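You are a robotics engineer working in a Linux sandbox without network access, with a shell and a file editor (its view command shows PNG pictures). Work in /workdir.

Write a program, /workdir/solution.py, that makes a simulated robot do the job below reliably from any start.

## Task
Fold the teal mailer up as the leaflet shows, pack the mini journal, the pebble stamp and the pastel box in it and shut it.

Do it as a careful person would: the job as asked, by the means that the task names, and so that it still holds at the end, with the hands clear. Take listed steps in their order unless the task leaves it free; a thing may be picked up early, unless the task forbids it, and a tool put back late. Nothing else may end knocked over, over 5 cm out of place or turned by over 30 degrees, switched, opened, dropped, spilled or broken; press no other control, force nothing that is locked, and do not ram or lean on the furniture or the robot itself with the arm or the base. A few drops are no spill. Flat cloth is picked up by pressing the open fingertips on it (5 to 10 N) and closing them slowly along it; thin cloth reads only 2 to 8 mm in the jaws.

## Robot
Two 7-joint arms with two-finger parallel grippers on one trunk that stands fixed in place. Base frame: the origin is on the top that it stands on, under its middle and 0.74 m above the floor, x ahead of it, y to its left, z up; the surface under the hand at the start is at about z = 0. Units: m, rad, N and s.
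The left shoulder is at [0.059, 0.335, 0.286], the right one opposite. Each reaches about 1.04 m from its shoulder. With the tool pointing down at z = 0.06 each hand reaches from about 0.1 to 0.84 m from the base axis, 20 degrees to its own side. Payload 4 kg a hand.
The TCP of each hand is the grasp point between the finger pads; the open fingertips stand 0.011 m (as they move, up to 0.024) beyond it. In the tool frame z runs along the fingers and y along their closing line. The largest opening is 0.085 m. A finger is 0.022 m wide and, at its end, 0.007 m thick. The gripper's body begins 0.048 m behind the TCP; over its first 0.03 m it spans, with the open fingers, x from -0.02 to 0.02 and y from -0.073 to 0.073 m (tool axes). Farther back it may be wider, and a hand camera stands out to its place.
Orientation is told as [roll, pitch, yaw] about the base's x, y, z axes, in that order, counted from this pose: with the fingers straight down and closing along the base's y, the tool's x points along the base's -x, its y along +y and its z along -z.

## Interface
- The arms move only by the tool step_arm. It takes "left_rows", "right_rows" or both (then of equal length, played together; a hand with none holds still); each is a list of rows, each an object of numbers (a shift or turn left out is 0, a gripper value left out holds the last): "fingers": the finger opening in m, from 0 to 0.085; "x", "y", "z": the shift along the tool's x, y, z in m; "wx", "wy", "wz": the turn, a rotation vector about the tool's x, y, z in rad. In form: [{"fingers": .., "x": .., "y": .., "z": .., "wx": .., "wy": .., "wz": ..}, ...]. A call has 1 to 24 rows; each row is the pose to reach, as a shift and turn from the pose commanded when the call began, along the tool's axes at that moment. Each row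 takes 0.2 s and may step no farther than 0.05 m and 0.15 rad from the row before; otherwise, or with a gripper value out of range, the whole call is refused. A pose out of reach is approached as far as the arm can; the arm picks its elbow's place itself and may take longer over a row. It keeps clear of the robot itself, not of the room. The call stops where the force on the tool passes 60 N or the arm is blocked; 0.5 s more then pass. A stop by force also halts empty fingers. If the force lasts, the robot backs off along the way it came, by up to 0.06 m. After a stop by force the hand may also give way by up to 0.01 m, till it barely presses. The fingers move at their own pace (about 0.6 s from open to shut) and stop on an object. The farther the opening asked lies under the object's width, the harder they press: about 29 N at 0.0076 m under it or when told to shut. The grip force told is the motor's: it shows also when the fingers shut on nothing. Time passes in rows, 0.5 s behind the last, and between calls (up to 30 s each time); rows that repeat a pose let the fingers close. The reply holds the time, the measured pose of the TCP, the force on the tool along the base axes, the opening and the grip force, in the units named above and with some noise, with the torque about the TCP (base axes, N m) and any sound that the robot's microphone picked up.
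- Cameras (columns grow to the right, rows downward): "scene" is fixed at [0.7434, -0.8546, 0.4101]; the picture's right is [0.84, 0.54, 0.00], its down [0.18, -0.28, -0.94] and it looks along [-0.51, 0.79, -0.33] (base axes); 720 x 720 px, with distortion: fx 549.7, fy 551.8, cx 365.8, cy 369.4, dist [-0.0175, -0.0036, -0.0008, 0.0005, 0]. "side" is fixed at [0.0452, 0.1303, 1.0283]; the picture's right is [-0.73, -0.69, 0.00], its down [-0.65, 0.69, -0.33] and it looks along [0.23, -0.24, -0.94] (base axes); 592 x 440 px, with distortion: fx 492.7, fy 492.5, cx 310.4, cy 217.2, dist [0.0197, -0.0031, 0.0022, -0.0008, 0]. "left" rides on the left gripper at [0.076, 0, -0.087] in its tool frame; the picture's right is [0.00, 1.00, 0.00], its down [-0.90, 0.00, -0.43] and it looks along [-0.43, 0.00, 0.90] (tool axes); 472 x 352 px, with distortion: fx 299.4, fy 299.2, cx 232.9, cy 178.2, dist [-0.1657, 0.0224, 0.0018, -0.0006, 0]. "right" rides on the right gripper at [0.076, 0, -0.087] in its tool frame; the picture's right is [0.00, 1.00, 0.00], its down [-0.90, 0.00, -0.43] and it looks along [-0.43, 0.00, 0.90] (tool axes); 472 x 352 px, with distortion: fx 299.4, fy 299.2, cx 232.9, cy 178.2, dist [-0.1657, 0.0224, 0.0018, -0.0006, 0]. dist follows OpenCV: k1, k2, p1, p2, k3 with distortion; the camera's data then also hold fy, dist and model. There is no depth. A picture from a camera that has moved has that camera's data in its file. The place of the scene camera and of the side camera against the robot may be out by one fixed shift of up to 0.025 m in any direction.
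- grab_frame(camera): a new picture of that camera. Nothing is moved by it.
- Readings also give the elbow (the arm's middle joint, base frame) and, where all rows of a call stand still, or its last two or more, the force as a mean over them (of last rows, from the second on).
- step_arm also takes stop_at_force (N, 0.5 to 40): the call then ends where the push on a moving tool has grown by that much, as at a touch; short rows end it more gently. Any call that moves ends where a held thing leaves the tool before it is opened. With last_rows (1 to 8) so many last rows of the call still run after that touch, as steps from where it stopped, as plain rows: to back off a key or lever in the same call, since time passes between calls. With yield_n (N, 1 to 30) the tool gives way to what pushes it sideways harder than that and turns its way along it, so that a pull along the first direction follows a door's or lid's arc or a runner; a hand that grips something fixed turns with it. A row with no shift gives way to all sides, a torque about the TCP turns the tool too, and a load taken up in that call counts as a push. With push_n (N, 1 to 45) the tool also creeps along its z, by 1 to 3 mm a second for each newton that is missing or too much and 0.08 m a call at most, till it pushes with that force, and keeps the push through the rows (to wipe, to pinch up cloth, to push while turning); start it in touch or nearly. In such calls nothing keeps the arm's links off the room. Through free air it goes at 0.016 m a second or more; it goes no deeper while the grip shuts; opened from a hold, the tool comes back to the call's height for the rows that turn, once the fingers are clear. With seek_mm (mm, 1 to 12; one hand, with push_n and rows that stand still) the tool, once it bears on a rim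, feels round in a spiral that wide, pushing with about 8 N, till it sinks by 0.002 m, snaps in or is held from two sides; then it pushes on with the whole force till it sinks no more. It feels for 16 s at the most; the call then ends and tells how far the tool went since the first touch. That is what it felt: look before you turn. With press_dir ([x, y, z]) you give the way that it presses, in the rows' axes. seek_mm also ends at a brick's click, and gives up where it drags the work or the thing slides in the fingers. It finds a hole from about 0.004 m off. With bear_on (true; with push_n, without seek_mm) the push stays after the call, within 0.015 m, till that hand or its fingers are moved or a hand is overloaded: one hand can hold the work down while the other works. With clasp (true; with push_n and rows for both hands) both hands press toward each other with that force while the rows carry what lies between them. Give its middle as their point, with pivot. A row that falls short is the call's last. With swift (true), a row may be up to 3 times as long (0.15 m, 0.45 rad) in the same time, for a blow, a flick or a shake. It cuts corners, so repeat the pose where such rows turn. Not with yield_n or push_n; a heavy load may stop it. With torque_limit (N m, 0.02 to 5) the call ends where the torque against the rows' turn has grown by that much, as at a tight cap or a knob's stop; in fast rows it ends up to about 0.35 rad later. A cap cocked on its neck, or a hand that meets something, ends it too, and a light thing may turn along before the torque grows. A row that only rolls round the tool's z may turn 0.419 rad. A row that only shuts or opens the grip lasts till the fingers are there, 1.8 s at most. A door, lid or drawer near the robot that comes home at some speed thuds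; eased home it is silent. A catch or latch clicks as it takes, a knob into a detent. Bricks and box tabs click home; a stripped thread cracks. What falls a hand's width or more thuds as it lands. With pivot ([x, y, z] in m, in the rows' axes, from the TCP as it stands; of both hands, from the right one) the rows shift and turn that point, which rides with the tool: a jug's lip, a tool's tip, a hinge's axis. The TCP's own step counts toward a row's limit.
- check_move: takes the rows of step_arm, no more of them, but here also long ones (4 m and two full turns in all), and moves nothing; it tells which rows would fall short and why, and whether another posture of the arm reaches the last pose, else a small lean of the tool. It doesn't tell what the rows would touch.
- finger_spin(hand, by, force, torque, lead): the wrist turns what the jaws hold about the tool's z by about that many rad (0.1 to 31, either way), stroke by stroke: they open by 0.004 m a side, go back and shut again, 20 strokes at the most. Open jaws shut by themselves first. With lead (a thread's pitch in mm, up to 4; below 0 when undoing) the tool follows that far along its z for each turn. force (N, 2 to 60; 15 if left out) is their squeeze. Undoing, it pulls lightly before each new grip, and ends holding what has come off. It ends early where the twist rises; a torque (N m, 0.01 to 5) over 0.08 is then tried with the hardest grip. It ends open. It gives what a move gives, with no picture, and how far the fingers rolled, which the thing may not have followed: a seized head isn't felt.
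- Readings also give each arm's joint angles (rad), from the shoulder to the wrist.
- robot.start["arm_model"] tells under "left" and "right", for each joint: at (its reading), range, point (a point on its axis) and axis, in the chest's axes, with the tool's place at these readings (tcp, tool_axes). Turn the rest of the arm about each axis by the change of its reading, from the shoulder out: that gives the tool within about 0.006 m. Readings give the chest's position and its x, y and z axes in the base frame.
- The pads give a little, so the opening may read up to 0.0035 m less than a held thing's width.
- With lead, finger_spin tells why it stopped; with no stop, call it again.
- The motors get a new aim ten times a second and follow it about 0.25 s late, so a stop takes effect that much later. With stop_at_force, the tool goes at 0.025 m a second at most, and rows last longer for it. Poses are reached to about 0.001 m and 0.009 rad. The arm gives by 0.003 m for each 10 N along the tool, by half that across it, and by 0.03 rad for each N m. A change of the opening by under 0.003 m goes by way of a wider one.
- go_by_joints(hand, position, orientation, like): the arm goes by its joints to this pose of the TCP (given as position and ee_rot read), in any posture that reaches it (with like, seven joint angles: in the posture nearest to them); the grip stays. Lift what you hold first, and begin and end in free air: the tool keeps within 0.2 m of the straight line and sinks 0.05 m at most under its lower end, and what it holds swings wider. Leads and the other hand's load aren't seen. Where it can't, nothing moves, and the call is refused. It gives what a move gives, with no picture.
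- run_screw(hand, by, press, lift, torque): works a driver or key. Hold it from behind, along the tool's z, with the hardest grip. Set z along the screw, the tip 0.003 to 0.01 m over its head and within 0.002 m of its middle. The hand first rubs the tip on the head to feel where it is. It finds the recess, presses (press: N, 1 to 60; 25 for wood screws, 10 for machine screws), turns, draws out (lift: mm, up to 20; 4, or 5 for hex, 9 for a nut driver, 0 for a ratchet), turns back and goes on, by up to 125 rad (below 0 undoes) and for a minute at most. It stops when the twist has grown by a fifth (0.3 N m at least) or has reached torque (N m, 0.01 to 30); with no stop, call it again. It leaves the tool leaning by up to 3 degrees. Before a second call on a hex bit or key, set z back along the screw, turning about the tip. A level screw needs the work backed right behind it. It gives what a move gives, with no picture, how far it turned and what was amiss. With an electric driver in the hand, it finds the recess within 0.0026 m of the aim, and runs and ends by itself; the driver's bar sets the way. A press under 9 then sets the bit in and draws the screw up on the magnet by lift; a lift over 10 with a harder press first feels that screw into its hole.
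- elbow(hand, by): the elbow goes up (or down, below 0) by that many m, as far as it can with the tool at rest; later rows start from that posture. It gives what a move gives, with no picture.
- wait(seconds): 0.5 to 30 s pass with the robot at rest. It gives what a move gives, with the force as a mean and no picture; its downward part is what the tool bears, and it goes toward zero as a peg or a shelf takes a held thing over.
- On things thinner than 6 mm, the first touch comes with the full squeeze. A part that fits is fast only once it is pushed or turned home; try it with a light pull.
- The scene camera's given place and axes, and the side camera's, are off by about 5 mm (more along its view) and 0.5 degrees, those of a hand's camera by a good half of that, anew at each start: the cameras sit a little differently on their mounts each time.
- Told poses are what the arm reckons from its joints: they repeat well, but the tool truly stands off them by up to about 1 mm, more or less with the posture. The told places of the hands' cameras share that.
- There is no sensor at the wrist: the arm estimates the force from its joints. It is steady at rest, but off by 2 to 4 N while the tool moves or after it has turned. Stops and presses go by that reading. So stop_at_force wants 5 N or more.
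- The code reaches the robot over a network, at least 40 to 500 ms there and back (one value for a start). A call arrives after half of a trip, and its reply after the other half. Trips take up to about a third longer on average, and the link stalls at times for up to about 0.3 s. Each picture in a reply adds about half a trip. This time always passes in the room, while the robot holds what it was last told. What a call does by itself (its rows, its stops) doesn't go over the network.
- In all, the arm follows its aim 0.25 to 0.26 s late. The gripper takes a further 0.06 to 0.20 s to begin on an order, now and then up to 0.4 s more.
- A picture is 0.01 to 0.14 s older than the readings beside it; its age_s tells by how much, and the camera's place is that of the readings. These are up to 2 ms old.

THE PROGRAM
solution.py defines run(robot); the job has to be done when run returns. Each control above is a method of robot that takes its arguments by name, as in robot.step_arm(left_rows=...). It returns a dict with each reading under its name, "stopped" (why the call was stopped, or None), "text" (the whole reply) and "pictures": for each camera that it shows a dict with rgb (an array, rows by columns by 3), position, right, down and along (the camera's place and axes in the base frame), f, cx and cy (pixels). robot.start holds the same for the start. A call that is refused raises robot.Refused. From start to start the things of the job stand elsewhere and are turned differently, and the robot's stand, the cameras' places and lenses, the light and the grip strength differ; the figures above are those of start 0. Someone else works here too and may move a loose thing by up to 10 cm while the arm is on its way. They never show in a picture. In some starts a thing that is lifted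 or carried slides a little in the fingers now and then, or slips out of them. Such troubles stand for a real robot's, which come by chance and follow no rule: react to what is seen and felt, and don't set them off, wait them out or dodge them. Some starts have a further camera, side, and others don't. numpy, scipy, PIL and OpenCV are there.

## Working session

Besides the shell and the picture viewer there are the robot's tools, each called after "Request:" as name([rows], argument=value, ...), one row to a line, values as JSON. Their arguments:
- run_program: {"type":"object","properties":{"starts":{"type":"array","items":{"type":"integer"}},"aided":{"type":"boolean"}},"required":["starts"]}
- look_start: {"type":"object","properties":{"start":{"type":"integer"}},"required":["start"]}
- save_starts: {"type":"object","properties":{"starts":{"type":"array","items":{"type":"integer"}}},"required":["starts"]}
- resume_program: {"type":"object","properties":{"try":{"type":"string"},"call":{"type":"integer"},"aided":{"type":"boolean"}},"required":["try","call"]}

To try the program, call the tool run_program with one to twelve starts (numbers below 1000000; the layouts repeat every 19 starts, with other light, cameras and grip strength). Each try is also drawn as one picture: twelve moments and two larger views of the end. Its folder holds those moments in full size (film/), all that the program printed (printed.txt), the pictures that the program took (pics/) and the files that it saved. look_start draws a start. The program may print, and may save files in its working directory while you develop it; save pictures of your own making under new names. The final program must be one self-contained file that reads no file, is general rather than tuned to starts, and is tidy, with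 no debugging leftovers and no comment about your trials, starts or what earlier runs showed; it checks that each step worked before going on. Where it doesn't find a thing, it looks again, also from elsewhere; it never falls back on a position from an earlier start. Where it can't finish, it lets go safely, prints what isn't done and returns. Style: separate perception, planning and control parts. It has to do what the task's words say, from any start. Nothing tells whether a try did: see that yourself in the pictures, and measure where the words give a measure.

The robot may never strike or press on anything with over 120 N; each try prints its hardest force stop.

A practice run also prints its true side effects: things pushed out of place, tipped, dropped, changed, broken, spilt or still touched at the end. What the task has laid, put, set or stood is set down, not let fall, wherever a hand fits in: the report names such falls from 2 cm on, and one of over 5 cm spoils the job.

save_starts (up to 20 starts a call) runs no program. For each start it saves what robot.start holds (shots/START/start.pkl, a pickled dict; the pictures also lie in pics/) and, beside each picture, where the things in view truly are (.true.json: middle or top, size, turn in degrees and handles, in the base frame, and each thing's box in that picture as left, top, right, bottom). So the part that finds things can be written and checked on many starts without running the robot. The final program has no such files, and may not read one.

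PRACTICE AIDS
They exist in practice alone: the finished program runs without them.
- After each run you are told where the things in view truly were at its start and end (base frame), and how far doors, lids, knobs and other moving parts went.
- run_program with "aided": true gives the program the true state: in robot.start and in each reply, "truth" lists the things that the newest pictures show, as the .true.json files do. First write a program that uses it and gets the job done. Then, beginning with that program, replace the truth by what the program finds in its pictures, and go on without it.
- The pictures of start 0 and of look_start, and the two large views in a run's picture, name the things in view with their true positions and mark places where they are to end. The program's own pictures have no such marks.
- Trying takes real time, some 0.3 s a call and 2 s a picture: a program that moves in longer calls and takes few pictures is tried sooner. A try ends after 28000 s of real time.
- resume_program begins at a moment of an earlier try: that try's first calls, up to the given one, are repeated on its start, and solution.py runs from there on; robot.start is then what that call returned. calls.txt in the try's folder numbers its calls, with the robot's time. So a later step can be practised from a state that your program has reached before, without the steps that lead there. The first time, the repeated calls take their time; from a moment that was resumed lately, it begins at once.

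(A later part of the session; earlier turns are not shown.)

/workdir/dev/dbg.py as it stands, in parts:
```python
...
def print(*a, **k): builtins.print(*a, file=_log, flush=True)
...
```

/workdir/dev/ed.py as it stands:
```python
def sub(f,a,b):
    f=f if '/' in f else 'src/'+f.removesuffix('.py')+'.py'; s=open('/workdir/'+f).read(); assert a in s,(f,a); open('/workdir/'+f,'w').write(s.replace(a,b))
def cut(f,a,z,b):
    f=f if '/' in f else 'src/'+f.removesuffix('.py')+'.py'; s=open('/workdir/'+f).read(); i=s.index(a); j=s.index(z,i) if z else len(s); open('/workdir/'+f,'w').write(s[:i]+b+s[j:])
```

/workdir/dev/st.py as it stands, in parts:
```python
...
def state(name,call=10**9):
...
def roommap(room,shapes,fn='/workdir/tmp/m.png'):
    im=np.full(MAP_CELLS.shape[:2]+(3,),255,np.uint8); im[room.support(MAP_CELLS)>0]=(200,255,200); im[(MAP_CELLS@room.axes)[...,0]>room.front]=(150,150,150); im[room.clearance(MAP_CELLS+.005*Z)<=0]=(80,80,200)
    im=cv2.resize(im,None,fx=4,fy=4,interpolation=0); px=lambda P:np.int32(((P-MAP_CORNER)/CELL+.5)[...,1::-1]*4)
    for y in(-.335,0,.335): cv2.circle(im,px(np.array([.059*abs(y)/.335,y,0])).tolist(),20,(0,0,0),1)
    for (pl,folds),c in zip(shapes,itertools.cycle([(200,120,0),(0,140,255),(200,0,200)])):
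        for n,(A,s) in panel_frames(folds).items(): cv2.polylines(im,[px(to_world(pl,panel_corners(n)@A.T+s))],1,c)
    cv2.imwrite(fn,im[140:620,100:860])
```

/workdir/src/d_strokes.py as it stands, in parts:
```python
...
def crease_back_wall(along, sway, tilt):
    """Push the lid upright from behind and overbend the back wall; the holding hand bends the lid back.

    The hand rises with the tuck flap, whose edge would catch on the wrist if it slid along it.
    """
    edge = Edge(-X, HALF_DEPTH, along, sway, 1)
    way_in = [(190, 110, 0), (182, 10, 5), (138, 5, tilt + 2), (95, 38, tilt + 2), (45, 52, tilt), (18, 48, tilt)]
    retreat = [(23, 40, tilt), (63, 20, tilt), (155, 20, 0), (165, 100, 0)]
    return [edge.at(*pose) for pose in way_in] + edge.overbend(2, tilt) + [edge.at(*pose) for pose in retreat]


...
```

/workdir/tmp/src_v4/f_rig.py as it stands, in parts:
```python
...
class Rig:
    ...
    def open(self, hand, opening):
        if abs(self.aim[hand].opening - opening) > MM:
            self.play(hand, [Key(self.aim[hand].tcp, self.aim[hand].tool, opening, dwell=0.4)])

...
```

View /workdir/tmp/a.png

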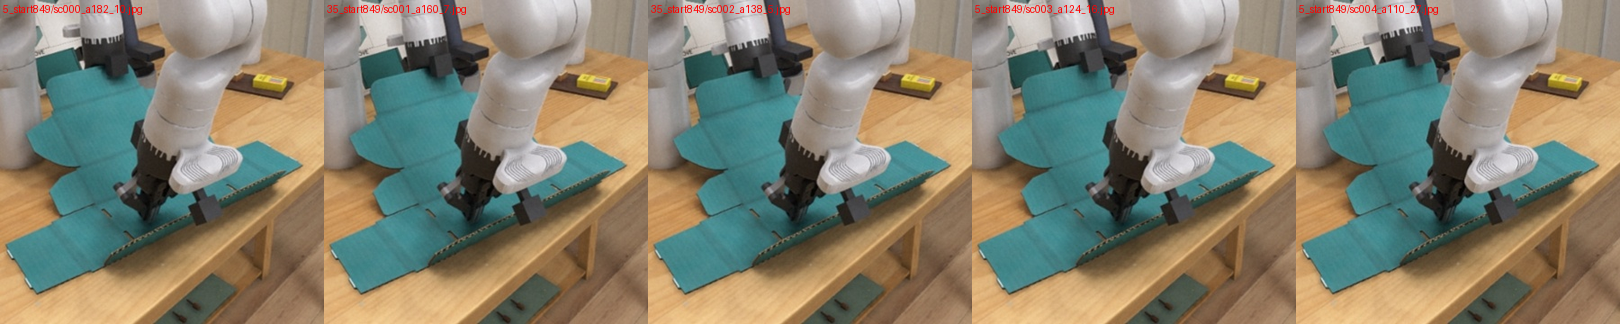

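```bash
cd /workdir && for r in 029 030 031; do grep -E "give|^[a-z]+$" runs/${r}_*/log.txt | cut -c1-120 | head -14; echo; done; python3 dev/lg2.py runs/034_start761 | sed 's/<[^>]*>//g' | cut -c1-700 | tail -n +3
```

```text
hi
 195,125 n19 t386 give [-1  1  1] F [-2  1  2] w0 
 150,138 n21 t388 give [-1  1  0] F [-4 -2  2] w0 
 115,163 n23 t390 give [0 1 0] F [-3  0  2] w0 back=54
 65,183 n25 t391 give [0 1 0] F [-4  0  2] w0 lid=2 back=66
 12,190 n27 t393 give [0 1 0] F [-6  2  3] w0 lid=4 back=82
 10,150 n29 t394 give [0 1 0] F [-5  1  2] w0 
 8,100 n31 t396 give [0 0 0] F [-5  0  5] w0 
 6,52  n33 t398 give [0 1 0] F [-4  1  3] w0 back=86
 out   n35 t403 give [0 0 0] F [-2  0  2] w0 lid=1 back=48
far
 208,110 n37 t404 give [0 0 0] F [-1  1  4] w0 
 208,50 n39 t406 give [0 0 0] F [-3  0  4] w0 
 200,14 n41 t407 give [0 0 0] F [-3  0  2] w0 

old
 190,110 n18 t385 give [0 0 0] F [-4  0  2] w0 
 189,80 n20 t386 give [ 0  0 -1] F [-3  0  4] w0 
 188,50 n22 t387 give [0 0 0] F [-4  0  3] w0 
 185,14 n24 t389 give [0 0 0] F [-4 -1  3] w0 
 160,14 n26 t390 give [1 1 0] F [-4  0  1] w0 back=48
 130,14 n28 t391 give [0 0 0] F [-4  0  2] w0 back=53
 110,14 n30 t392 give [1 0 0] F [-5  0  2] w0 back=57
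 100,16 n32 t393 give [1 1 0] F [-6  0  2] w0 back=59
 90,18 n34 t394 give [1 0 0] F [-5  2  1] w0 back=62
 out   n36 t398 give [0 0 0] F [-3  1  1] w0 back=48
hi
 195,125 n38 t399 give [0 0 0] F [-3 -1  1] w0 
 150,138 n40 t400 give [0 0 0] F [-4 -1  2] w0 

old
 190,110 n19 t386 give [-1  0  1] F [-3  1  2] w0 
 189,80 n21 t387 give [0 0 0] F [-4  0  3] w0 
 188,50 n23 t388 give [0 0 0] F [-3 -1  3] w0 
 185,14 n25 t390 give [-1  0  0] F [-2  1  4] w0 
 160,14 n27 t391 give [0 0 1] F [-5 -1  2] w0 back=48
 130,14 n29 t392 give [0 0 1] F [-5  0  2] w0 back=53
 110,14 n31 t393 give [-1  0  1] F [-6  0  2] w0 back=57
 100,16 n33 t394 give [0 0 1] F [-5  1  1] w0 back=59
 90,18 n35 t395 give [ 0 -1  1] F [-5  2  1] w0 back=62
 out   n37 t399 give [-1  0  1] F [-3 -1  0] w0 back=48
hi
 195,125 n39 t400 give [0 0 0] F [-2  0  0] w0 
 150,138 n41 t401 give [-1 -1  1] F [-4  0  1] w0 

#prise front wall c87 m25r lever31 BOX 144 -129 -6.7 H35/15 .in[9 1 2] w0 .lift[6 0 3] w0  front=51 BOX 140 -131 -5.4 VT57 
#prise tuck flap c115 m8l lever14 SLIDE from [0.137 -0.13 -0.092] BOX 53 -216 4.6 SLID to [0.051 -0.216 0.081] t369 m29r lever3 H36/17 .in[-9 0 2] w0 .lift[-7 0 5] w0 tuck=51 VT52 
#raise back wall c160 m2l SLIDE from [0.053 -0.216 0.077] front=49 BOX 58 -214 15.3 Attempt 1 failed: no hand can slide the mailer 
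#raise back wall c176 m3l SLIDE from [0.057 -0.216 0.266]   front=51 BOX 27 -221 15.3 SLID to [0.024 -0.222 0.266] t499 m-5l SLIDE from [0.024 -0.222 0.266]   lfe=-3 BOX -61 -209 42.3  BOX -73 -204 42.1 SLID to [-0.075 -0.204 0.736] t571 m13r H36/15 back=45 tuck=18 BOX -74 -206 41.4 VT47 
#crease back wall c256 m8r H37/21  P37/9 -8 back=90 lid=-40 lbe=-43 VT89 
#crease front wall c295 m15l rbe=-43 H37/12 P7/0 -35 left hand out of reach, approached as far as the arm can: row 13 (row 13: the arm would meet the other arm; short by 0.011 m and 0.0 rad) H37/12 Attempt 1 failed: out of the left hand's reach 
#crease front wall c321 front=65 lfe=-12 BOX -77 -210 40.1 L L VF65 m14l H36/12 P14/6 -0  front=96 lfe=-40 rfe=-40 VT94 
#fold right front ear c376 m-28r SLIDE from [-0.079 -0.211 0.691] SLID to [-0.079 -0.211 0.691] t909 m-28r SLIDE from [-0.079 -0.211 0.691]  front=90 back=83 BOX -91 -164 66.7   BOX -89 -159 70.1 Attempt 1 failed: no hand can slide the mailer 
#fold right front ear c414 m-1000N SLIDE from [-0.092 -0.16 1.23 ] Attempt 2 failed: no hand can slide the mailer 
#fold right front ear c414 m-1000N SLIDE from [-0.092 -0.16 1.23 ] Attempt 3 failed: no hand can slide the mailer 
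#fold right front ear c414 m-1000N SLIDE from [-0.092 -0.16 1.23 ] Attempt 4 failed: no hand can slide the mailer 
#fold right front ear c414 m-1000N SLIDE from [-0.092 -0.16 1.23 ]   BOX -86 -159 73.9 Attempt 5 failed: no hand can slide the mailer Stopped (too many failed attempts). Not done: fold it up, pack it, shut it. 
#end c433 
```

```bash
cd /workdir && cat src/e_planner.py
```

```text
# ======================================================================
# Planning: which hand, which posture, and where the mailer should lie
# ======================================================================

SWIVELS = np.radians([0.0, -35.0, 35.0])
AMPLE = 0.03
ENOUGH = 0.015
HAND_ROOM = 0.11
UNFIT = -1000.0
JOINT_WEIGHTS = np.array([1, 1, 1, 1, 0.6, 0.6, 0.3])
PLACE_WEIGHTS = np.array([6, 6, 1.5])


def distance_to_rod(points, start, end, radius):
    start, span = np.float32(start), np.float32(np.subtract(end, start))
    offset = points - start
    return norm(offset - np.clip(offset @ span / (span @ span), 0, 1)[..., None] * span) - radius


def telling_poses(strokes, count=6):
    """The first and the last pose of each stroke and the few that lie farthest apart."""
    marks = np.array([np.r_[k.tcp, k.tcp - 0.3 * k.tool[:, 2]] for k in strokes[0]])
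    chosen = [0, len(marks) - 1]
    while len(chosen) < min(count, len(marks)):
        chosen.append(norm(marks[:, None] - marks[chosen]).min(1).argmax())
    keys = [[stroke[i] for i in sorted(chosen)] for stroke in strokes]
    return np.array([[k.tcp for k in row] for row in keys]), np.array([[k.tool for k in row] for row in keys])


def shortest_free_path(nodes, weights, room_at, wanted):
    """A chain of nodes from the first to the second that keeps the wanted room, save close to these two; or None."""
    room = np.minimum(room_at(nodes), wanted)
    useful = np.union1d([0, 1], np.flatnonzero(room >= wanted))
    nodes, room = nodes[useful], room[useful]
    lengths = cdist(nodes * weights, nodes * weights)

    @functools.cache
    def free(a, b):
        shares = np.linspace(0, 1, 10 + int(25 * lengths[a, b]))
        growth = 2 * wanted * lengths[a, b] * shares
        needed = np.minimum(wanted, np.minimum(room[a] + growth, room[b] + growth[::-1]))
        return np.all(room_at(nodes[a] + np.outer(shares, nodes[b] - nodes[a])) >= needed - 0.004)

    linked = lengths <= np.sort(lengths)[:, :15][:, -1:]
    linked[:2, :120] = True
    graph = sparse.csr_matrix((lengths + 0.4) * (linked | linked.T))
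    for _ in range(400):
        previous, path = dijkstra(graph, indices=1, return_predecessors=True)[1], [0]
        if previous[0] < 0:
            break
        while path[-1] != 1 and free(path[-1], previous[path[-1]]):
            path.append(previous[path[-1]])
        if path[-1] == 1:
            return nodes[straightened(path, free)[1:]]
        graph[path[-1], previous[path[-1]]] = graph[previous[path[-1]], path[-1]] = np.inf
    return None


def straightened(path, free):
    """A path without the nodes that it can do without."""
    kept = path[:1]
    while kept[-1] != path[-1]:
        kept.append(next(node for node in reversed(path) if free(kept[-1], node)))
    return kept


def roomiest_path(nodes, weights, room_at):
    """A free path with ample room if there is one, else with just enough; or None."""
    for wanted in (AMPLE, ENOUGH, ENOUGH / 2):
        path = shortest_free_path(nodes, weights, room_at, wanted)
        if path is not None:
            return path
    return None


def places_between(start, goal, count):
    """The start, the goal and places scattered about the line between them."""
    chance = np.random.default_rng()
    between = start + chance.random((count, 1)) * (goal - start) + chance.normal(0, [0.08, 0.08, 0.4], (count, 3))
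    return np.vstack([start, goal, between])


def in_small_steps(places):
    legs = [np.linspace(a, b, 2 + int(10 * norm((b - a) * PLACE_WEIGHTS)))[1:] for a, b in zip(places, places[1:])]
    return np.vstack([places[0], *legs])


@dataclass
class Move:
    """A stroke given to a hand, with the joint angles to begin it from."""
    hand: str
    keys: list
    joints: np.ndarray


class Planner:
    """Rates strokes by their margin: the least room (m) to any limit or obstacle."""

    def __init__(self, arms, room):
        self.arms, self.room = arms, room

    def clearance(self, hand, balls):
        gaps = self.room.clearance(balls)
        gaps[..., 2:] = np.minimum(gaps[..., 2:], balls[..., 2:, 2] + AMPLE)
        for rod in STAND:
            gaps = np.minimum(gaps, distance_to_rod(balls, *rod))
        for owner, arm in self.arms.items():
            last = -4 if owner == hand else None
            base = distance_to_rod(balls[..., :last, :], arm.shoulder * [1, 1, 0], arm.shoulder, BASE_RADIUS)
            gaps[..., :last] = np.minimum(gaps[..., :last], base)
        return (gaps - ARM_RADII).min(-1)

    def options(self, hand, strokes, places, exact):
        """The best few (stroke, swivel) at each place: margins, stroke numbers, first joint angles, balls.

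        With `exact` there is one place, and the strokes are rehearsed there.
        """
        tcp, tool = telling_poses(strokes)
        origin, axes = frame_of(places)
        tcp = origin[:, None, None, None] + np.einsum("pij,vkj->pvki", axes, tcp)[:, :, None]
        tool = (axes[:, None, None] @ tool)[:, :, None]
        joints, balls, room = self.arms[hand].postures(tcp, tool, SWIVELS[:, None])
        margin = np.minimum(room, self.clearance(hand, balls)).min(-1)
        margin -= np.abs(np.diff(joints, axis=3)).max((3, 4)) > 2.0
        reluctance = 0.003 * np.abs(SWIVELS) + 0.002 * np.linspace(0, 1, len(strokes))[:, None]
        margin = (np.minimum(margin, AMPLE + 0.01 * margin) - reluctance).reshape(len(places), -1)
        best = np.argsort(-margin, axis=1, kind="stable")[:, :32 if exact else 12]
        pick = (np.arange(len(places))[:, None], *np.divmod(best, len(SWIVELS)))
        margin, numbers, joints, balls = np.take_along_axis(margin, best, 1), pick[1], joints[pick][:, :, 0], balls[pick]
        if exact:
            rehearsals = [self.rehearse(Move(hand, [k.placed(places[0]) for k in strokes[number]], first))
                          for number, first in zip(numbers[0], joints[0])]
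            margin = np.minimum(margin, [room for room, _ in rehearsals])
            balls = np.array([[along for _, along in rehearsals]])
        return margin, numbers, joints, balls

    def pairings(self, step, places, exact):
        """For each place, the best margin of a step and the moves of the holding and the working hand."""
        found = [(-1.0, None, None)] * len(places)
        levers = np.subtract.outer([keys[-1].tcp[1] for keys in step.holds or []],
                                   [keys[0].tcp[1] for keys in step.strokes])
        steadiness = AMPLE - 0.17 * np.abs(levers) * step.in_line
        for worker in step.workers:
            works, stroke, work_joints, work_balls = self.options(worker, step.strokes, places, exact)
            if not step.holds:
                for p, w in enumerate(works.argmax(1)):
                    if works[p, w] > found[p][0]:
                        found[p] = (works[p, w], None, Move(worker, step.strokes[stroke[p, w]], work_joints[p, w]))
                continue
            hopeful = np.flatnonzero(works.max(1) > -AMPLE)
            if not len(hopeful):
                continue
            holds, grip, hold_joints, hold_balls = self.options(other(worker), step.holds, places[hopeful], exact)
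            for n, p in enumerate(hopeful):
                working = np.swapaxes(work_balls[p], 0, 1)
                gaps = np.min([gap_between_arms(hold_balls[n, :, -1], pose) for pose in working]
                              + [gap_between_arms(hold_balls[n, :, 0], pose) for pose in working[[0, -1]]], axis=0)
                gaps = np.minimum(gaps, steadiness[np.ix_(grip[n], stroke[p])])
                margins = np.minimum(np.minimum(holds[n][:, None], works[p]), gaps)
                h, w = np.unravel_index((margins + 0.05 * (holds[n][:, None] + works[p])).argmax(), margins.shape)
                if margins[h, w] > found[p][0]:
                    found[p] = (margins[h, w], Move(other(worker), step.holds[grip[n, h]], hold_joints[n, h]),
                                Move(worker, step.strokes[stroke[p, w]], work_joints[p, w]))
        return found

    def card_clearance(self, places, card, may_slide_under):
        """Room round the card at each place. Flat card fits under the robot's feet."""
        points = to_world(places, card).astype(np.float32)
        feet = [(arm.shoulder * [1, 1, 0], arm.shoulder, BASE_RADIUS) for arm in self.arms.values()]
        to_robot = np.min([distance_to_rod(points, *rod) for rod in STAND + feet], axis=0)
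        to_robot[..., may_slide_under & (card[:, 2] < 0.005)] = 1
        return np.minimum(to_robot, self.room.clearance(points)).min(-1)

    def standing(self, places, folds):
        """Margin of the mailer itself at each place; its floor has to be on the table."""
        borne = self.room.support(to_world(places, panel_corners("floor"))).min(-1)
        return np.minimum(self.card_clearance(places, card_points(folds), True), borne + ENOUGH)

    def rate(self, step, folds, places, exact=False):
        """As `pairings`, minding also that the panels which the step moves are free."""
        stages = np.array([card_points(folds | {name: (1 - t) * folds.get(name, 0) + t * angle
                                                for name, angle in step.leaves.items()}) for t in (0, 0.5, 1)])
        travel = norm(stages[2] - stages[0])
        swept = np.concatenate(stages[:, travel >= min(0.004, travel.max())])
        free = self.card_clearance(places, swept, False) + ENOUGH
        return [(min(margin, room), *moves) for (margin, *moves), room in zip(self.pairings(step, places, exact), free)]

    def merits(self, steps, folds, places, things):
        """How well places suit the steps: how many they serve for, with what margin, how far from edge and things.

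        A place that doesn't serve for the first step gets that step's margin, added to UNFIT.
        """
        served, margin = np.zeros(len(places)), np.full(len(places), AMPLE)
        alive, state = np.arange(len(places)), dict(folds)
        for step in steps:
            if not len(alive):
                break
            margins = np.array([found[0] for found in self.rate(step, state, places[alive])])
            counted = (margins > ENOUGH) | (step is steps[0])
            margin[alive[counted]] = np.minimum(margin[alive], margins)[counted]
            alive = alive[margins > ENOUGH]
            served[alive] += 1
            state |= step.leaves
        elbow_room = cKDTree(things[:, :2]).query(to_world(places, card_points(state))[..., :2])[0].min(-1)
        ease = 60 * margin + 10 * np.minimum(elbow_room, HAND_ROOM) + 20 * np.minimum(self.room.to_edge(places), 0.13)
        return np.where(served > 0, served + ease, UNFIT + 100 * margin)

    def good_places(self, steps, folds, place, things):
        """Places where the first of the steps can be made, the best first."""
        chance = np.random.default_rng()
        for width in (0.25, 0.35, 0.45):
            centres, spread, tried = place[None], width * np.array([1, 1, 3.6]), []
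            for count in (300, 80, 40):
                places = centres[chance.integers(len(centres), size=3000)] + chance.normal(0, spread, (3000, 3))
                places = places[self.standing(places, folds) > ENOUGH][:count]
                if len(places):
                    scores = self.merits(steps, folds, places, things) - 0.5 * norm((places - place) * PLACE_WEIGHTS)
                    tried = sorted(tried + list(zip(scores, places)), key=lambda pair: -pair[0])
                    centres, spread = np.array([at for _, at in tried[:6]]), np.array([0.04, 0.04, 0.15])
            if found := [at for score, at in tried if score > UNFIT / 2]:
                return found
        return []

    def reach(self, hand, grip, places, rise=0.0):
        """Margins, joint angles and balls of an arm that holds a key's poses at each place, the other arm parked."""
        origin, axes = frame_of(places)
        tcp = origin + np.einsum("pij,...j->...pi", axes, grip.tcp) + np.multiply.outer(rise, Z)
        joints, balls, room = self.arms[hand].postures(tcp, axes @ grip.tool[..., None, :, :], np.zeros(1))
        parked = self.arms[other(hand)].shoulder
        to_parked = (distance_to_rod(balls, parked, parked + 0.3 * Z, BASE_RADIUS + ENOUGH) - ARM_RADII).min(-1)
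        return np.min([room, self.clearance(hand, balls), to_parked], axis=0), joints, balls

    def track_to(self, folds, place, goals):
        """Places along which the mailer can slide to one of the goals; none if there is no way."""
        grips = Key(*telling_poses(handles(folds), 2))

        def room_at(places):
            to_hold = np.max([self.reach(hand, grips, places)[0].min(1) for hand in HANDS], axis=(0, 1))
            return np.minimum(self.standing(places, folds), to_hold - 0.003)

        while goals:
            nodes = places_between(place, goals[0], 4000)
            nodes = nodes[np.union1d([0, 1], np.flatnonzero(self.standing(nodes, folds) > ENOUGH / 2)[:800])]
            path = roomiest_path(nodes, PLACE_WEIGHTS, room_at)
            if path is not None:
                return in_small_steps([place, *path])[1:]
            goals = [goal for goal in goals if norm((goal - goals[0]) * PLACE_WEIGHTS) > 0.7]
        return []

    def slide(self, folds, places):
        """The move that takes hold of the mailer to slide it farthest along the places, how far, and its balls."""
        ways = []
        for keys, hand in itertools.product(handles(folds), HANDS):
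            margins, joints, _ = zip(*(self.reach(hand, k, places) for k in keys))
            at_ends, jumps = np.min(margins, axis=0), np.abs(np.diff(joints[-1], axis=0)).max(1) > 2.0
            margin = np.minimum(np.minimum.accumulate(margins[-1] - np.r_[0, jumps]), np.minimum(at_ends, at_ends[0]))
            last = max(np.flatnonzero(margin > 0.005), default=0)
            ease = min(margin[last], AMPLE) - 0.1 * keys[0].tool[2, 2]
            ways.append((last, ease, Move(hand, keys, joints[0][0])))
        for last, _, move in sorted(ways, key=lambda way: way[:2], reverse=True):
            margin, balls = self.rehearse(replace(move, keys=[move.keys[-1].placed(at) for at in places[:last + 1]]))
            if last and margin > 0:
                return move, last, balls
        raise Setback("no hand can slide the mailer")

    def grips(self, thing, place):
        """Ways to pick up a thing, the best first: hand, tilt, the place as the grip counts it, joint angles."""
        found = []
        for hand, tilt, turn in itertools.product(HANDS, (0, 13, 26), (-np.pi / 2, np.pi / 2)):
            at = place + [0, 0, turn]
            margins, joints, _ = zip(*(self.reach(hand, k, at[None]) for k in pick_up(thing, tilt, 45)[:3:2]))
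            if np.min(margins) > 0:
                found.append((min(np.min(margins), 0.01) - 0.0003 * tilt, (hand, tilt, at, joints[0][0])))
        return [grip for _, grip in sorted(found, key=lambda pair: -pair[0])]

    def carry(self, hand, thing, tilt, place, goal, card):
        """Keys that carry a thing level from a place to a goal over the mailer; None if there is no way."""
        grip, tray, lid = gripping(thing, tilt, 0), cKDTree(card[:, :2]), cKDTree(card[card[:, 2] > 0.075])

        def heights(places):
            return np.interp(tray.query(places[:, :2])[0], (0.09, 0.15), CARRY_HEIGHTS[::-1]) * MM

        def room_at(places):
            margins, _, balls = self.reach(hand, grip, places, heights(places) + 0.02)
            rim = to_world(places, along_outline(thing.corners(), 0.015)[0]) + (heights(places)[:, None, None] + 0.01) * Z
            to_lid = np.minimum((lid.query(balls)[0] - ARM_RADII).min(-1), lid.query(rim)[0].min(-1))
            return np.min([margins, to_lid - 0.015, self.room.clearance(rim).min(-1)], axis=0)

        turn = wrap(goal[2] - place[2])
        for yaw in place[2] + np.array([turn, turn - np.sign(turn) * 2 * np.pi]):
            nodes = places_between(place, np.append(goal[:2], yaw), 600)
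            path = shortest_free_path(nodes, PLACE_WEIGHTS, room_at, ENOUGH)
            if path is not None:
                places = in_small_steps([place, *path])
                return [gripping(thing, tilt, foot / MM, pace=20).placed(at) for at, foot in zip(places, heights(places))]
        return None

    def viewpoints(self, hand, point, distance, card):
        """Free postures in which a hand's camera looks at a point, and the slant (degrees) of each view."""
        choices = [(0, 0)] + list(itertools.product((18, 36, 54), range(0, 360, 45)))
        slants, tools = [], []
        for (slant, bearing), side in itertools.product(choices, map(heading, range(0, 360, 30))):
            slants.append(slant)
            tools.append(lean(heading(bearing), slant) @ lean(-side, HAND_CAMERA_PITCH + 5) @ upright(side))
        slants, tools = np.array(slants), np.array(tools)
        backward = -rotation(-Y * np.radians(HAND_CAMERA_PITCH + 5))[:, 2]
        tcp = point + (distance / np.sqrt(np.cos(np.radians(slants))))[:, None] * (tools @ backward) - tools @ HAND_CAMERA
        joints, balls, room = self.arms[hand].postures(tcp, tools, np.zeros(1))
        gaps = np.minimum(self.clearance(hand, balls), (cKDTree(card).query(balls)[0] - ARM_RADII).min(-1))
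        free = (room > 0.01) & (gaps > 0.05)
        return joints[free], slants[free]

    def rehearse(self, move):
        """The margin of a move and the arm's balls at its keys, with the elbow drifting as the robot lets it."""
        arm, postures, reached = self.arms[move.hand], [move.joints], True
        for k in move.keys:
            joints = arm.track(postures[-1], k.tcp, k.tool) if reached else None
            reached = joints is not None
            postures.append(joints if reached else postures[-1])
        postures = np.array(postures[1:])
        balls, slack = arm.balls(postures), np.minimum(arm.high - postures, postures - arm.low).min()
        return min(0.15 * (slack - 0.03), self.clearance(move.hand, balls).min()) if reached else -1.0, balls

    def gap(self, postures):
        return gap_between_arms(*(self.arms[hand].balls(postures[hand])[None] for hand in HANDS))[0, 0]

    def route(self, hand, start, goal, other_joints, card):
        """Postures that lead a hand from `start` to `goal` in straight joint moves; None if there is no way."""
        arm = self.arms[hand]
        neighbour = self.arms[other(hand)].balls(other_joints)[None]
        tree = cKDTree(card)

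        def room_at(postures):
            balls = arm.balls(postures)
            to_card = (tree.query(balls, distance_upper_bound=0.12)[0] - ARM_RADII).min(-1)
            above_table = balls[:, 0, 2] - 0.035
            return np.min([self.clearance(hand, balls), gap_between_arms(balls, neighbour)[:, 0] - 0.01,
                           0.6 * to_card, above_table], axis=0)

        def way_up(joints):
            """Postures straight above one, and the number of the first that is in the open."""
            chain, (tcp, tool) = [joints], arm.forward(joints)[:2]
            for rise in (0.05, 0.1, 0.17, 0.25):
                if (joints := arm.track(chain[-1], tcp + rise * Z, tool)) is not None:
                    chain.append(joints)
            room = room_at(np.array(chain))
            return chain, np.argmax((room > ENOUGH) & (np.minimum.accumulate(room) > room[0] - 0.008))

        if norm(goal - start) < 0.05:
            return []
        (leaving, out), (arriving, down) = way_up(start), way_up(goal)
        nodes = np.array([leaving[out], arriving[down]] + leaving[out + 1:] + arriving[down + 1:])
        chance = np.random.default_rng()
        ends = nodes[chance.integers(len(nodes), size=(2, 400))]
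        spread = ends[0] + chance.random((400, 1)) * (ends[1] - ends[0]) + chance.normal(0, 0.3, (400, 7))
        spread[::2, 1] -= chance.random(200)
        nodes = np.vstack([nodes, np.clip(spread, arm.low + 0.1, arm.high - 0.1)])
        path = roomiest_path(nodes, JOINT_WEIGHTS, room_at)
        return None if path is None else leaving[1:out + 1] + list(path) + arriving[:down][::-1]
```

```bash
cd /workdir && cat > tmp/e.py <<'E'
exec(open('/workdir/dev/ed.py').read())
sub('d_strokes','''    The hand rises with the tuck flap, whose edge would catch on the wrist if it slid along it.
''','''    The hand comes down far out, where the gripper's body can't catch on the tuck flap's edge.
''')
sub('d_strokes','[(190, 110, 0), (182, 10, 5), (138, 5, tilt + 2), (95, 38, tilt + 2), (45, 52, tilt), (18, 48, tilt)]','[(206, 100, 0), (203, 10, 6), (110, 12, 12), (45, 28, tilt), (23, 45, tilt)]')
E
python3 tmp/e.py; cat dev/st.py; cat dev/mass.py; cat src/c_4room.py; cat > tmp/v.py <<'E'
exec(open('/workdir/dev/st.py').read())
P,r=state('034_start761',115); print(r['place'])
roommap(P.room,[(r['place'],{}),(np.array([.053,-.216,.08]),{}),(np.array([-.079,-.211,.69]),{'back wall':90,'front wall':90})])
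E
python3 tmp/v.py; python3 dev/mont.py tmp/a.png 3 0.8 tmp/m.png runs/034_start761/pics/00[0-3]_s*.png
```

```text
"""planner state of a recorded run: P,r=state('028_start506',call)"""
import os
exec(open('/workdir/dev/rp.py').read())
def state(name,call=10**9):
    R=Run(name); cache='/workdir/tmp/fullroom_%s.pkl'%name
    if not os.path.exists(cache):
        S=[r for b in R.batches(0) for r in b]; first=next(b for j in range(1,len(R.files)) for b in R.batches(j)); mounts={r['camera']:r['mount'] for r in S+first}
        views=[R.view(r,mounts[r['camera']]) for r in S]; m=Mailer(*first[0]['belief'],0.0005)
        fixed=[v for v in views if v.camera not in HANDS]; nf=len({v.camera for v in fixed}); around=[v for v in views if v.camera in HANDS][-4:]
        pickle.dump(Room(views,m,find_board(around[:2]+fixed[-nf:],m.middle(),0.65)).__dict__,open(cache,'wb'))
    room=Room.__new__(Room); room.__dict__=pickle.load(open(cache,'rb'))
    r=[r for f in R.files[1:] for r in records(f) if r['call']<=call][-1]
    return Planner(R.arms,room),r
def roommap(room,shapes,fn='/workdir/tmp/m.png'):
    im=np.full(MAP_CELLS.shape[:2]+(3,),255,np.uint8); im[room.support(MAP_CELLS)>0]=(200,255,200); im[(MAP_CELLS@room.axes)[...,0]>room.front]=(150,150,150); im[room.clearance(MAP_CELLS+.005*Z)<=0]=(80,80,200)
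    im=cv2.resize(im,None,fx=4,fy=4,interpolation=0); px=lambda P:np.int32(((P-MAP_CORNER)/CELL+.5)[...,1::-1]*4)
    for y in(-.335,0,.335): cv2.circle(im,px(np.array([.059*abs(y)/.335,y,0])).tolist(),20,(0,0,0),1)
    for (pl,folds),c in zip(shapes,itertools.cycle([(200,120,0),(0,140,255),(200,0,200)])):
        for n,(A,s) in panel_frames(folds).items(): cv2.polylines(im,[px(to_world(pl,panel_corners(n)@A.T+s))],1,c)
    cv2.imwrite(fn,im[140:620,100:860])
"""endless QUICK trials; dumps states of failures to tmp/fail"""
__name__='x'
exec(open('/workdir/dev/synth.py').read()); cv2.setNumThreads(1); os.makedirs('/workdir/tmp/fail',exist_ok=True)
B=Hands.bring; LAST=[None]
def bring(s,goals):
    try: return B(s,goals)
    except Setback: LAST[0]=(goals,{h:s.rig.joints(h) for h in HANDS}); raise
Hands.bring=bring
for rep in range(int(sys.argv[1])):
    for n in map(int,sys.argv[2:]) if sys.argv[2:] else range(19):
        R=trial(n)
        if R.folds.get('lid')!=90: pickle.dump((n,LAST[0],R.place,R.folds,R.tag,R.things and {t.name:x for t,x in R.things.items()}),open('/workdir/tmp/fail/%d_%d.pkl'%(n,time.time()%1e5),'wb'))
# ======================================================================
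# Perception: the table, and what stands on it and behind it
# ======================================================================

CELL = 0.01
MAP_CORNER = np.array([-0.7, -1.2, 0.0])
MAP_CELLS = MAP_CORNER + CELL * np.moveaxis(np.indices((200, 240, 1))[..., 0], 0, -1)
LEAFLET_HEIGHT = 0.29
LEAFLET_SLOPE = 2.2
BOARD_HEIGHT = 0.026
WALL_ALLOWANCE = 0.03


def within(place, points, thing, margin=0.0):
    """Whether points lie over a thing at a place."""
    origin, axes = frame_of(place)
    return np.all(np.abs((points - origin) @ axes)[..., :2] < thing.corners()[2, :2] + margin, axis=-1)


class Room:
    """A map of the table. Where no view shows its wood, something stands; behind its far edge is a wall."""

    def __init__(self, views, mailer, board):
        self.board = board
        colours = np.array([view.colours_at(MAP_CELLS, np.nan) for view in views])
        seen = np.isfinite(colours[..., 0]).any(0)
        wood = np.any([sample(np.float32(view.wood), view.project(MAP_CELLS)) > 0.9 for view in views], axis=0)
        blank = cKDTree(mailer.points()).query(MAP_CELLS, distance_upper_bound=0.04)[0] < 0.04
        near = norm(MAP_CELLS - mailer.middle()) < 0.85

        standing = np.vstack([mailer.points(), np.zeros(3)] + ([] if board is None else [to_world(board, BOARD.corners())]))
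        self.axes, self.front = self.front_edge(colours, near, mailer)
        spots, cells = standing @ self.axes, MAP_CELLS @ self.axes
        self.low, self.high = spots.min(0) - 0.04, spots.max(0) + 0.04
        beside = (cells[..., 1] > self.low[1] + 0.05) & (cells[..., 1] < self.high[1] - 0.05)
        plain_wood = ndimage.binary_opening(wood & beside & near, np.ones((7, 7)))
        self.wall = min(np.append(cells[plain_wood, 0], self.low[0]))
        self.low[0], self.high[0] = self.wall + 0.05, min(self.front - 0.025, self.high[0] + 0.06)

        bare = wood | blank | (cells[..., 0] > self.front - 0.05) | self.over_board(MAP_CELLS, 0.03)
        taken = ndimage.binary_opening(seen & ~bare, iterations=3) & (cells[..., 0] > self.wall + 0.02)
        taken = ndimage.binary_dilation(taken & beside, iterations=30, mask=taken)
        taken = ndimage.binary_dilation(taken, iterations=8, mask=ndimage.binary_opening(~bare))
        self.heights = self.leaning_heights(taken)
        solid = np.arange(60) * CELL < self.heights[..., None]
        solid[0, 0, 0] = True
        self.distances = np.float32(ndimage.distance_transform_edt(~solid) - ndimage.distance_transform_edt(solid)) * CELL

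    @staticmethod
    def front_edge(colours, near, mailer):
        """The table's axes, and how far along the first one its edge in front of the mailer lies."""
        yellow = np.where(colours[..., 0] > colours[..., 1], colours[..., 1] - colours[..., 2], np.nan)
        slopes = np.clip(np.gradient(np.where(yellow > 12, yellow, np.nan), axis=(1, 2)), -12, 12)
        slope = np.nansum(slopes, axis=1) / np.sqrt(np.isfinite(slopes).sum(1) + 0.5)
        edges = []
        for turn in np.radians(np.arange(-45, 46)):
            axes = frame_of(mailer.place + [0, 0, turn])[1]
            first = (to_world(mailer.place, panel_corners("floor")) @ axes[:, 0]).max()
            drops, at = np.histogram(MAP_CELLS[near] @ axes[:, 0], 25, (first, first + 25 * CELL),
                                     weights=-axes[:2, 0] @ slope[:, near])
            drops = drops[1:] + drops[:-1]
            edges.append((drops.max(), axes, at[drops.argmax() + 1]))
        return max(edges, key=lambda edge: edge[0])[1:]

    def leaning_heights(self, taken):
        """Heights over the taken cells: the leaflet faces the table's front and leans back."""
        depth = np.zeros(taken.shape)
        for cells, bearing in itertools.product(range(1, 14), (-25, 0, 25)):
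            ahead = ndimage.shift(taken, -cells * (self.axes @ heading(bearing))[:2], order=0)
            depth[ahead] = cells * CELL
        return taken * np.minimum(LEAFLET_HEIGHT, 0.02 + LEAFLET_SLOPE * depth)

    def over_board(self, points, margin=0.0):
        return self.board is not None and within(self.board, points, BOARD, margin)

    def level_at(self, place):
        return BOARD.height * MM * self.over_board(place * [1, 1, 0])

    def support(self, points):
        """How far points lie within the part of the table that is sure to bear them."""
        spots = points @ self.axes
        return np.minimum(spots - self.low, self.high - spots)[..., :2].min(-1)

    def to_edge(self, places):
        return self.front - places[:, :2] @ self.axes[:2, 0]

    def clearance(self, points):
        cell = np.clip(np.rint((points - MAP_CORNER) / CELL), 0, np.array(self.distances.shape) - 1).astype(int)
        to_wall = points @ (self.axes[:, 0] - WALL_ALLOWANCE * Z) - self.wall
        gaps = np.minimum(self.distances[cell[..., 0], cell[..., 1], cell[..., 2]], to_wall)
        if self.board is not None:
            origin, axes = frame_of(self.board)
            beyond = np.abs((points - origin) @ axes) - BOARD.corners()[2] - BOARD_HEIGHT * Z
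            gaps = np.minimum(gaps, norm(np.maximum(beyond, 0)) + np.minimum(beyond.max(-1), 0))
        return gaps


[ 0.14  -0.131 -0.094]
```

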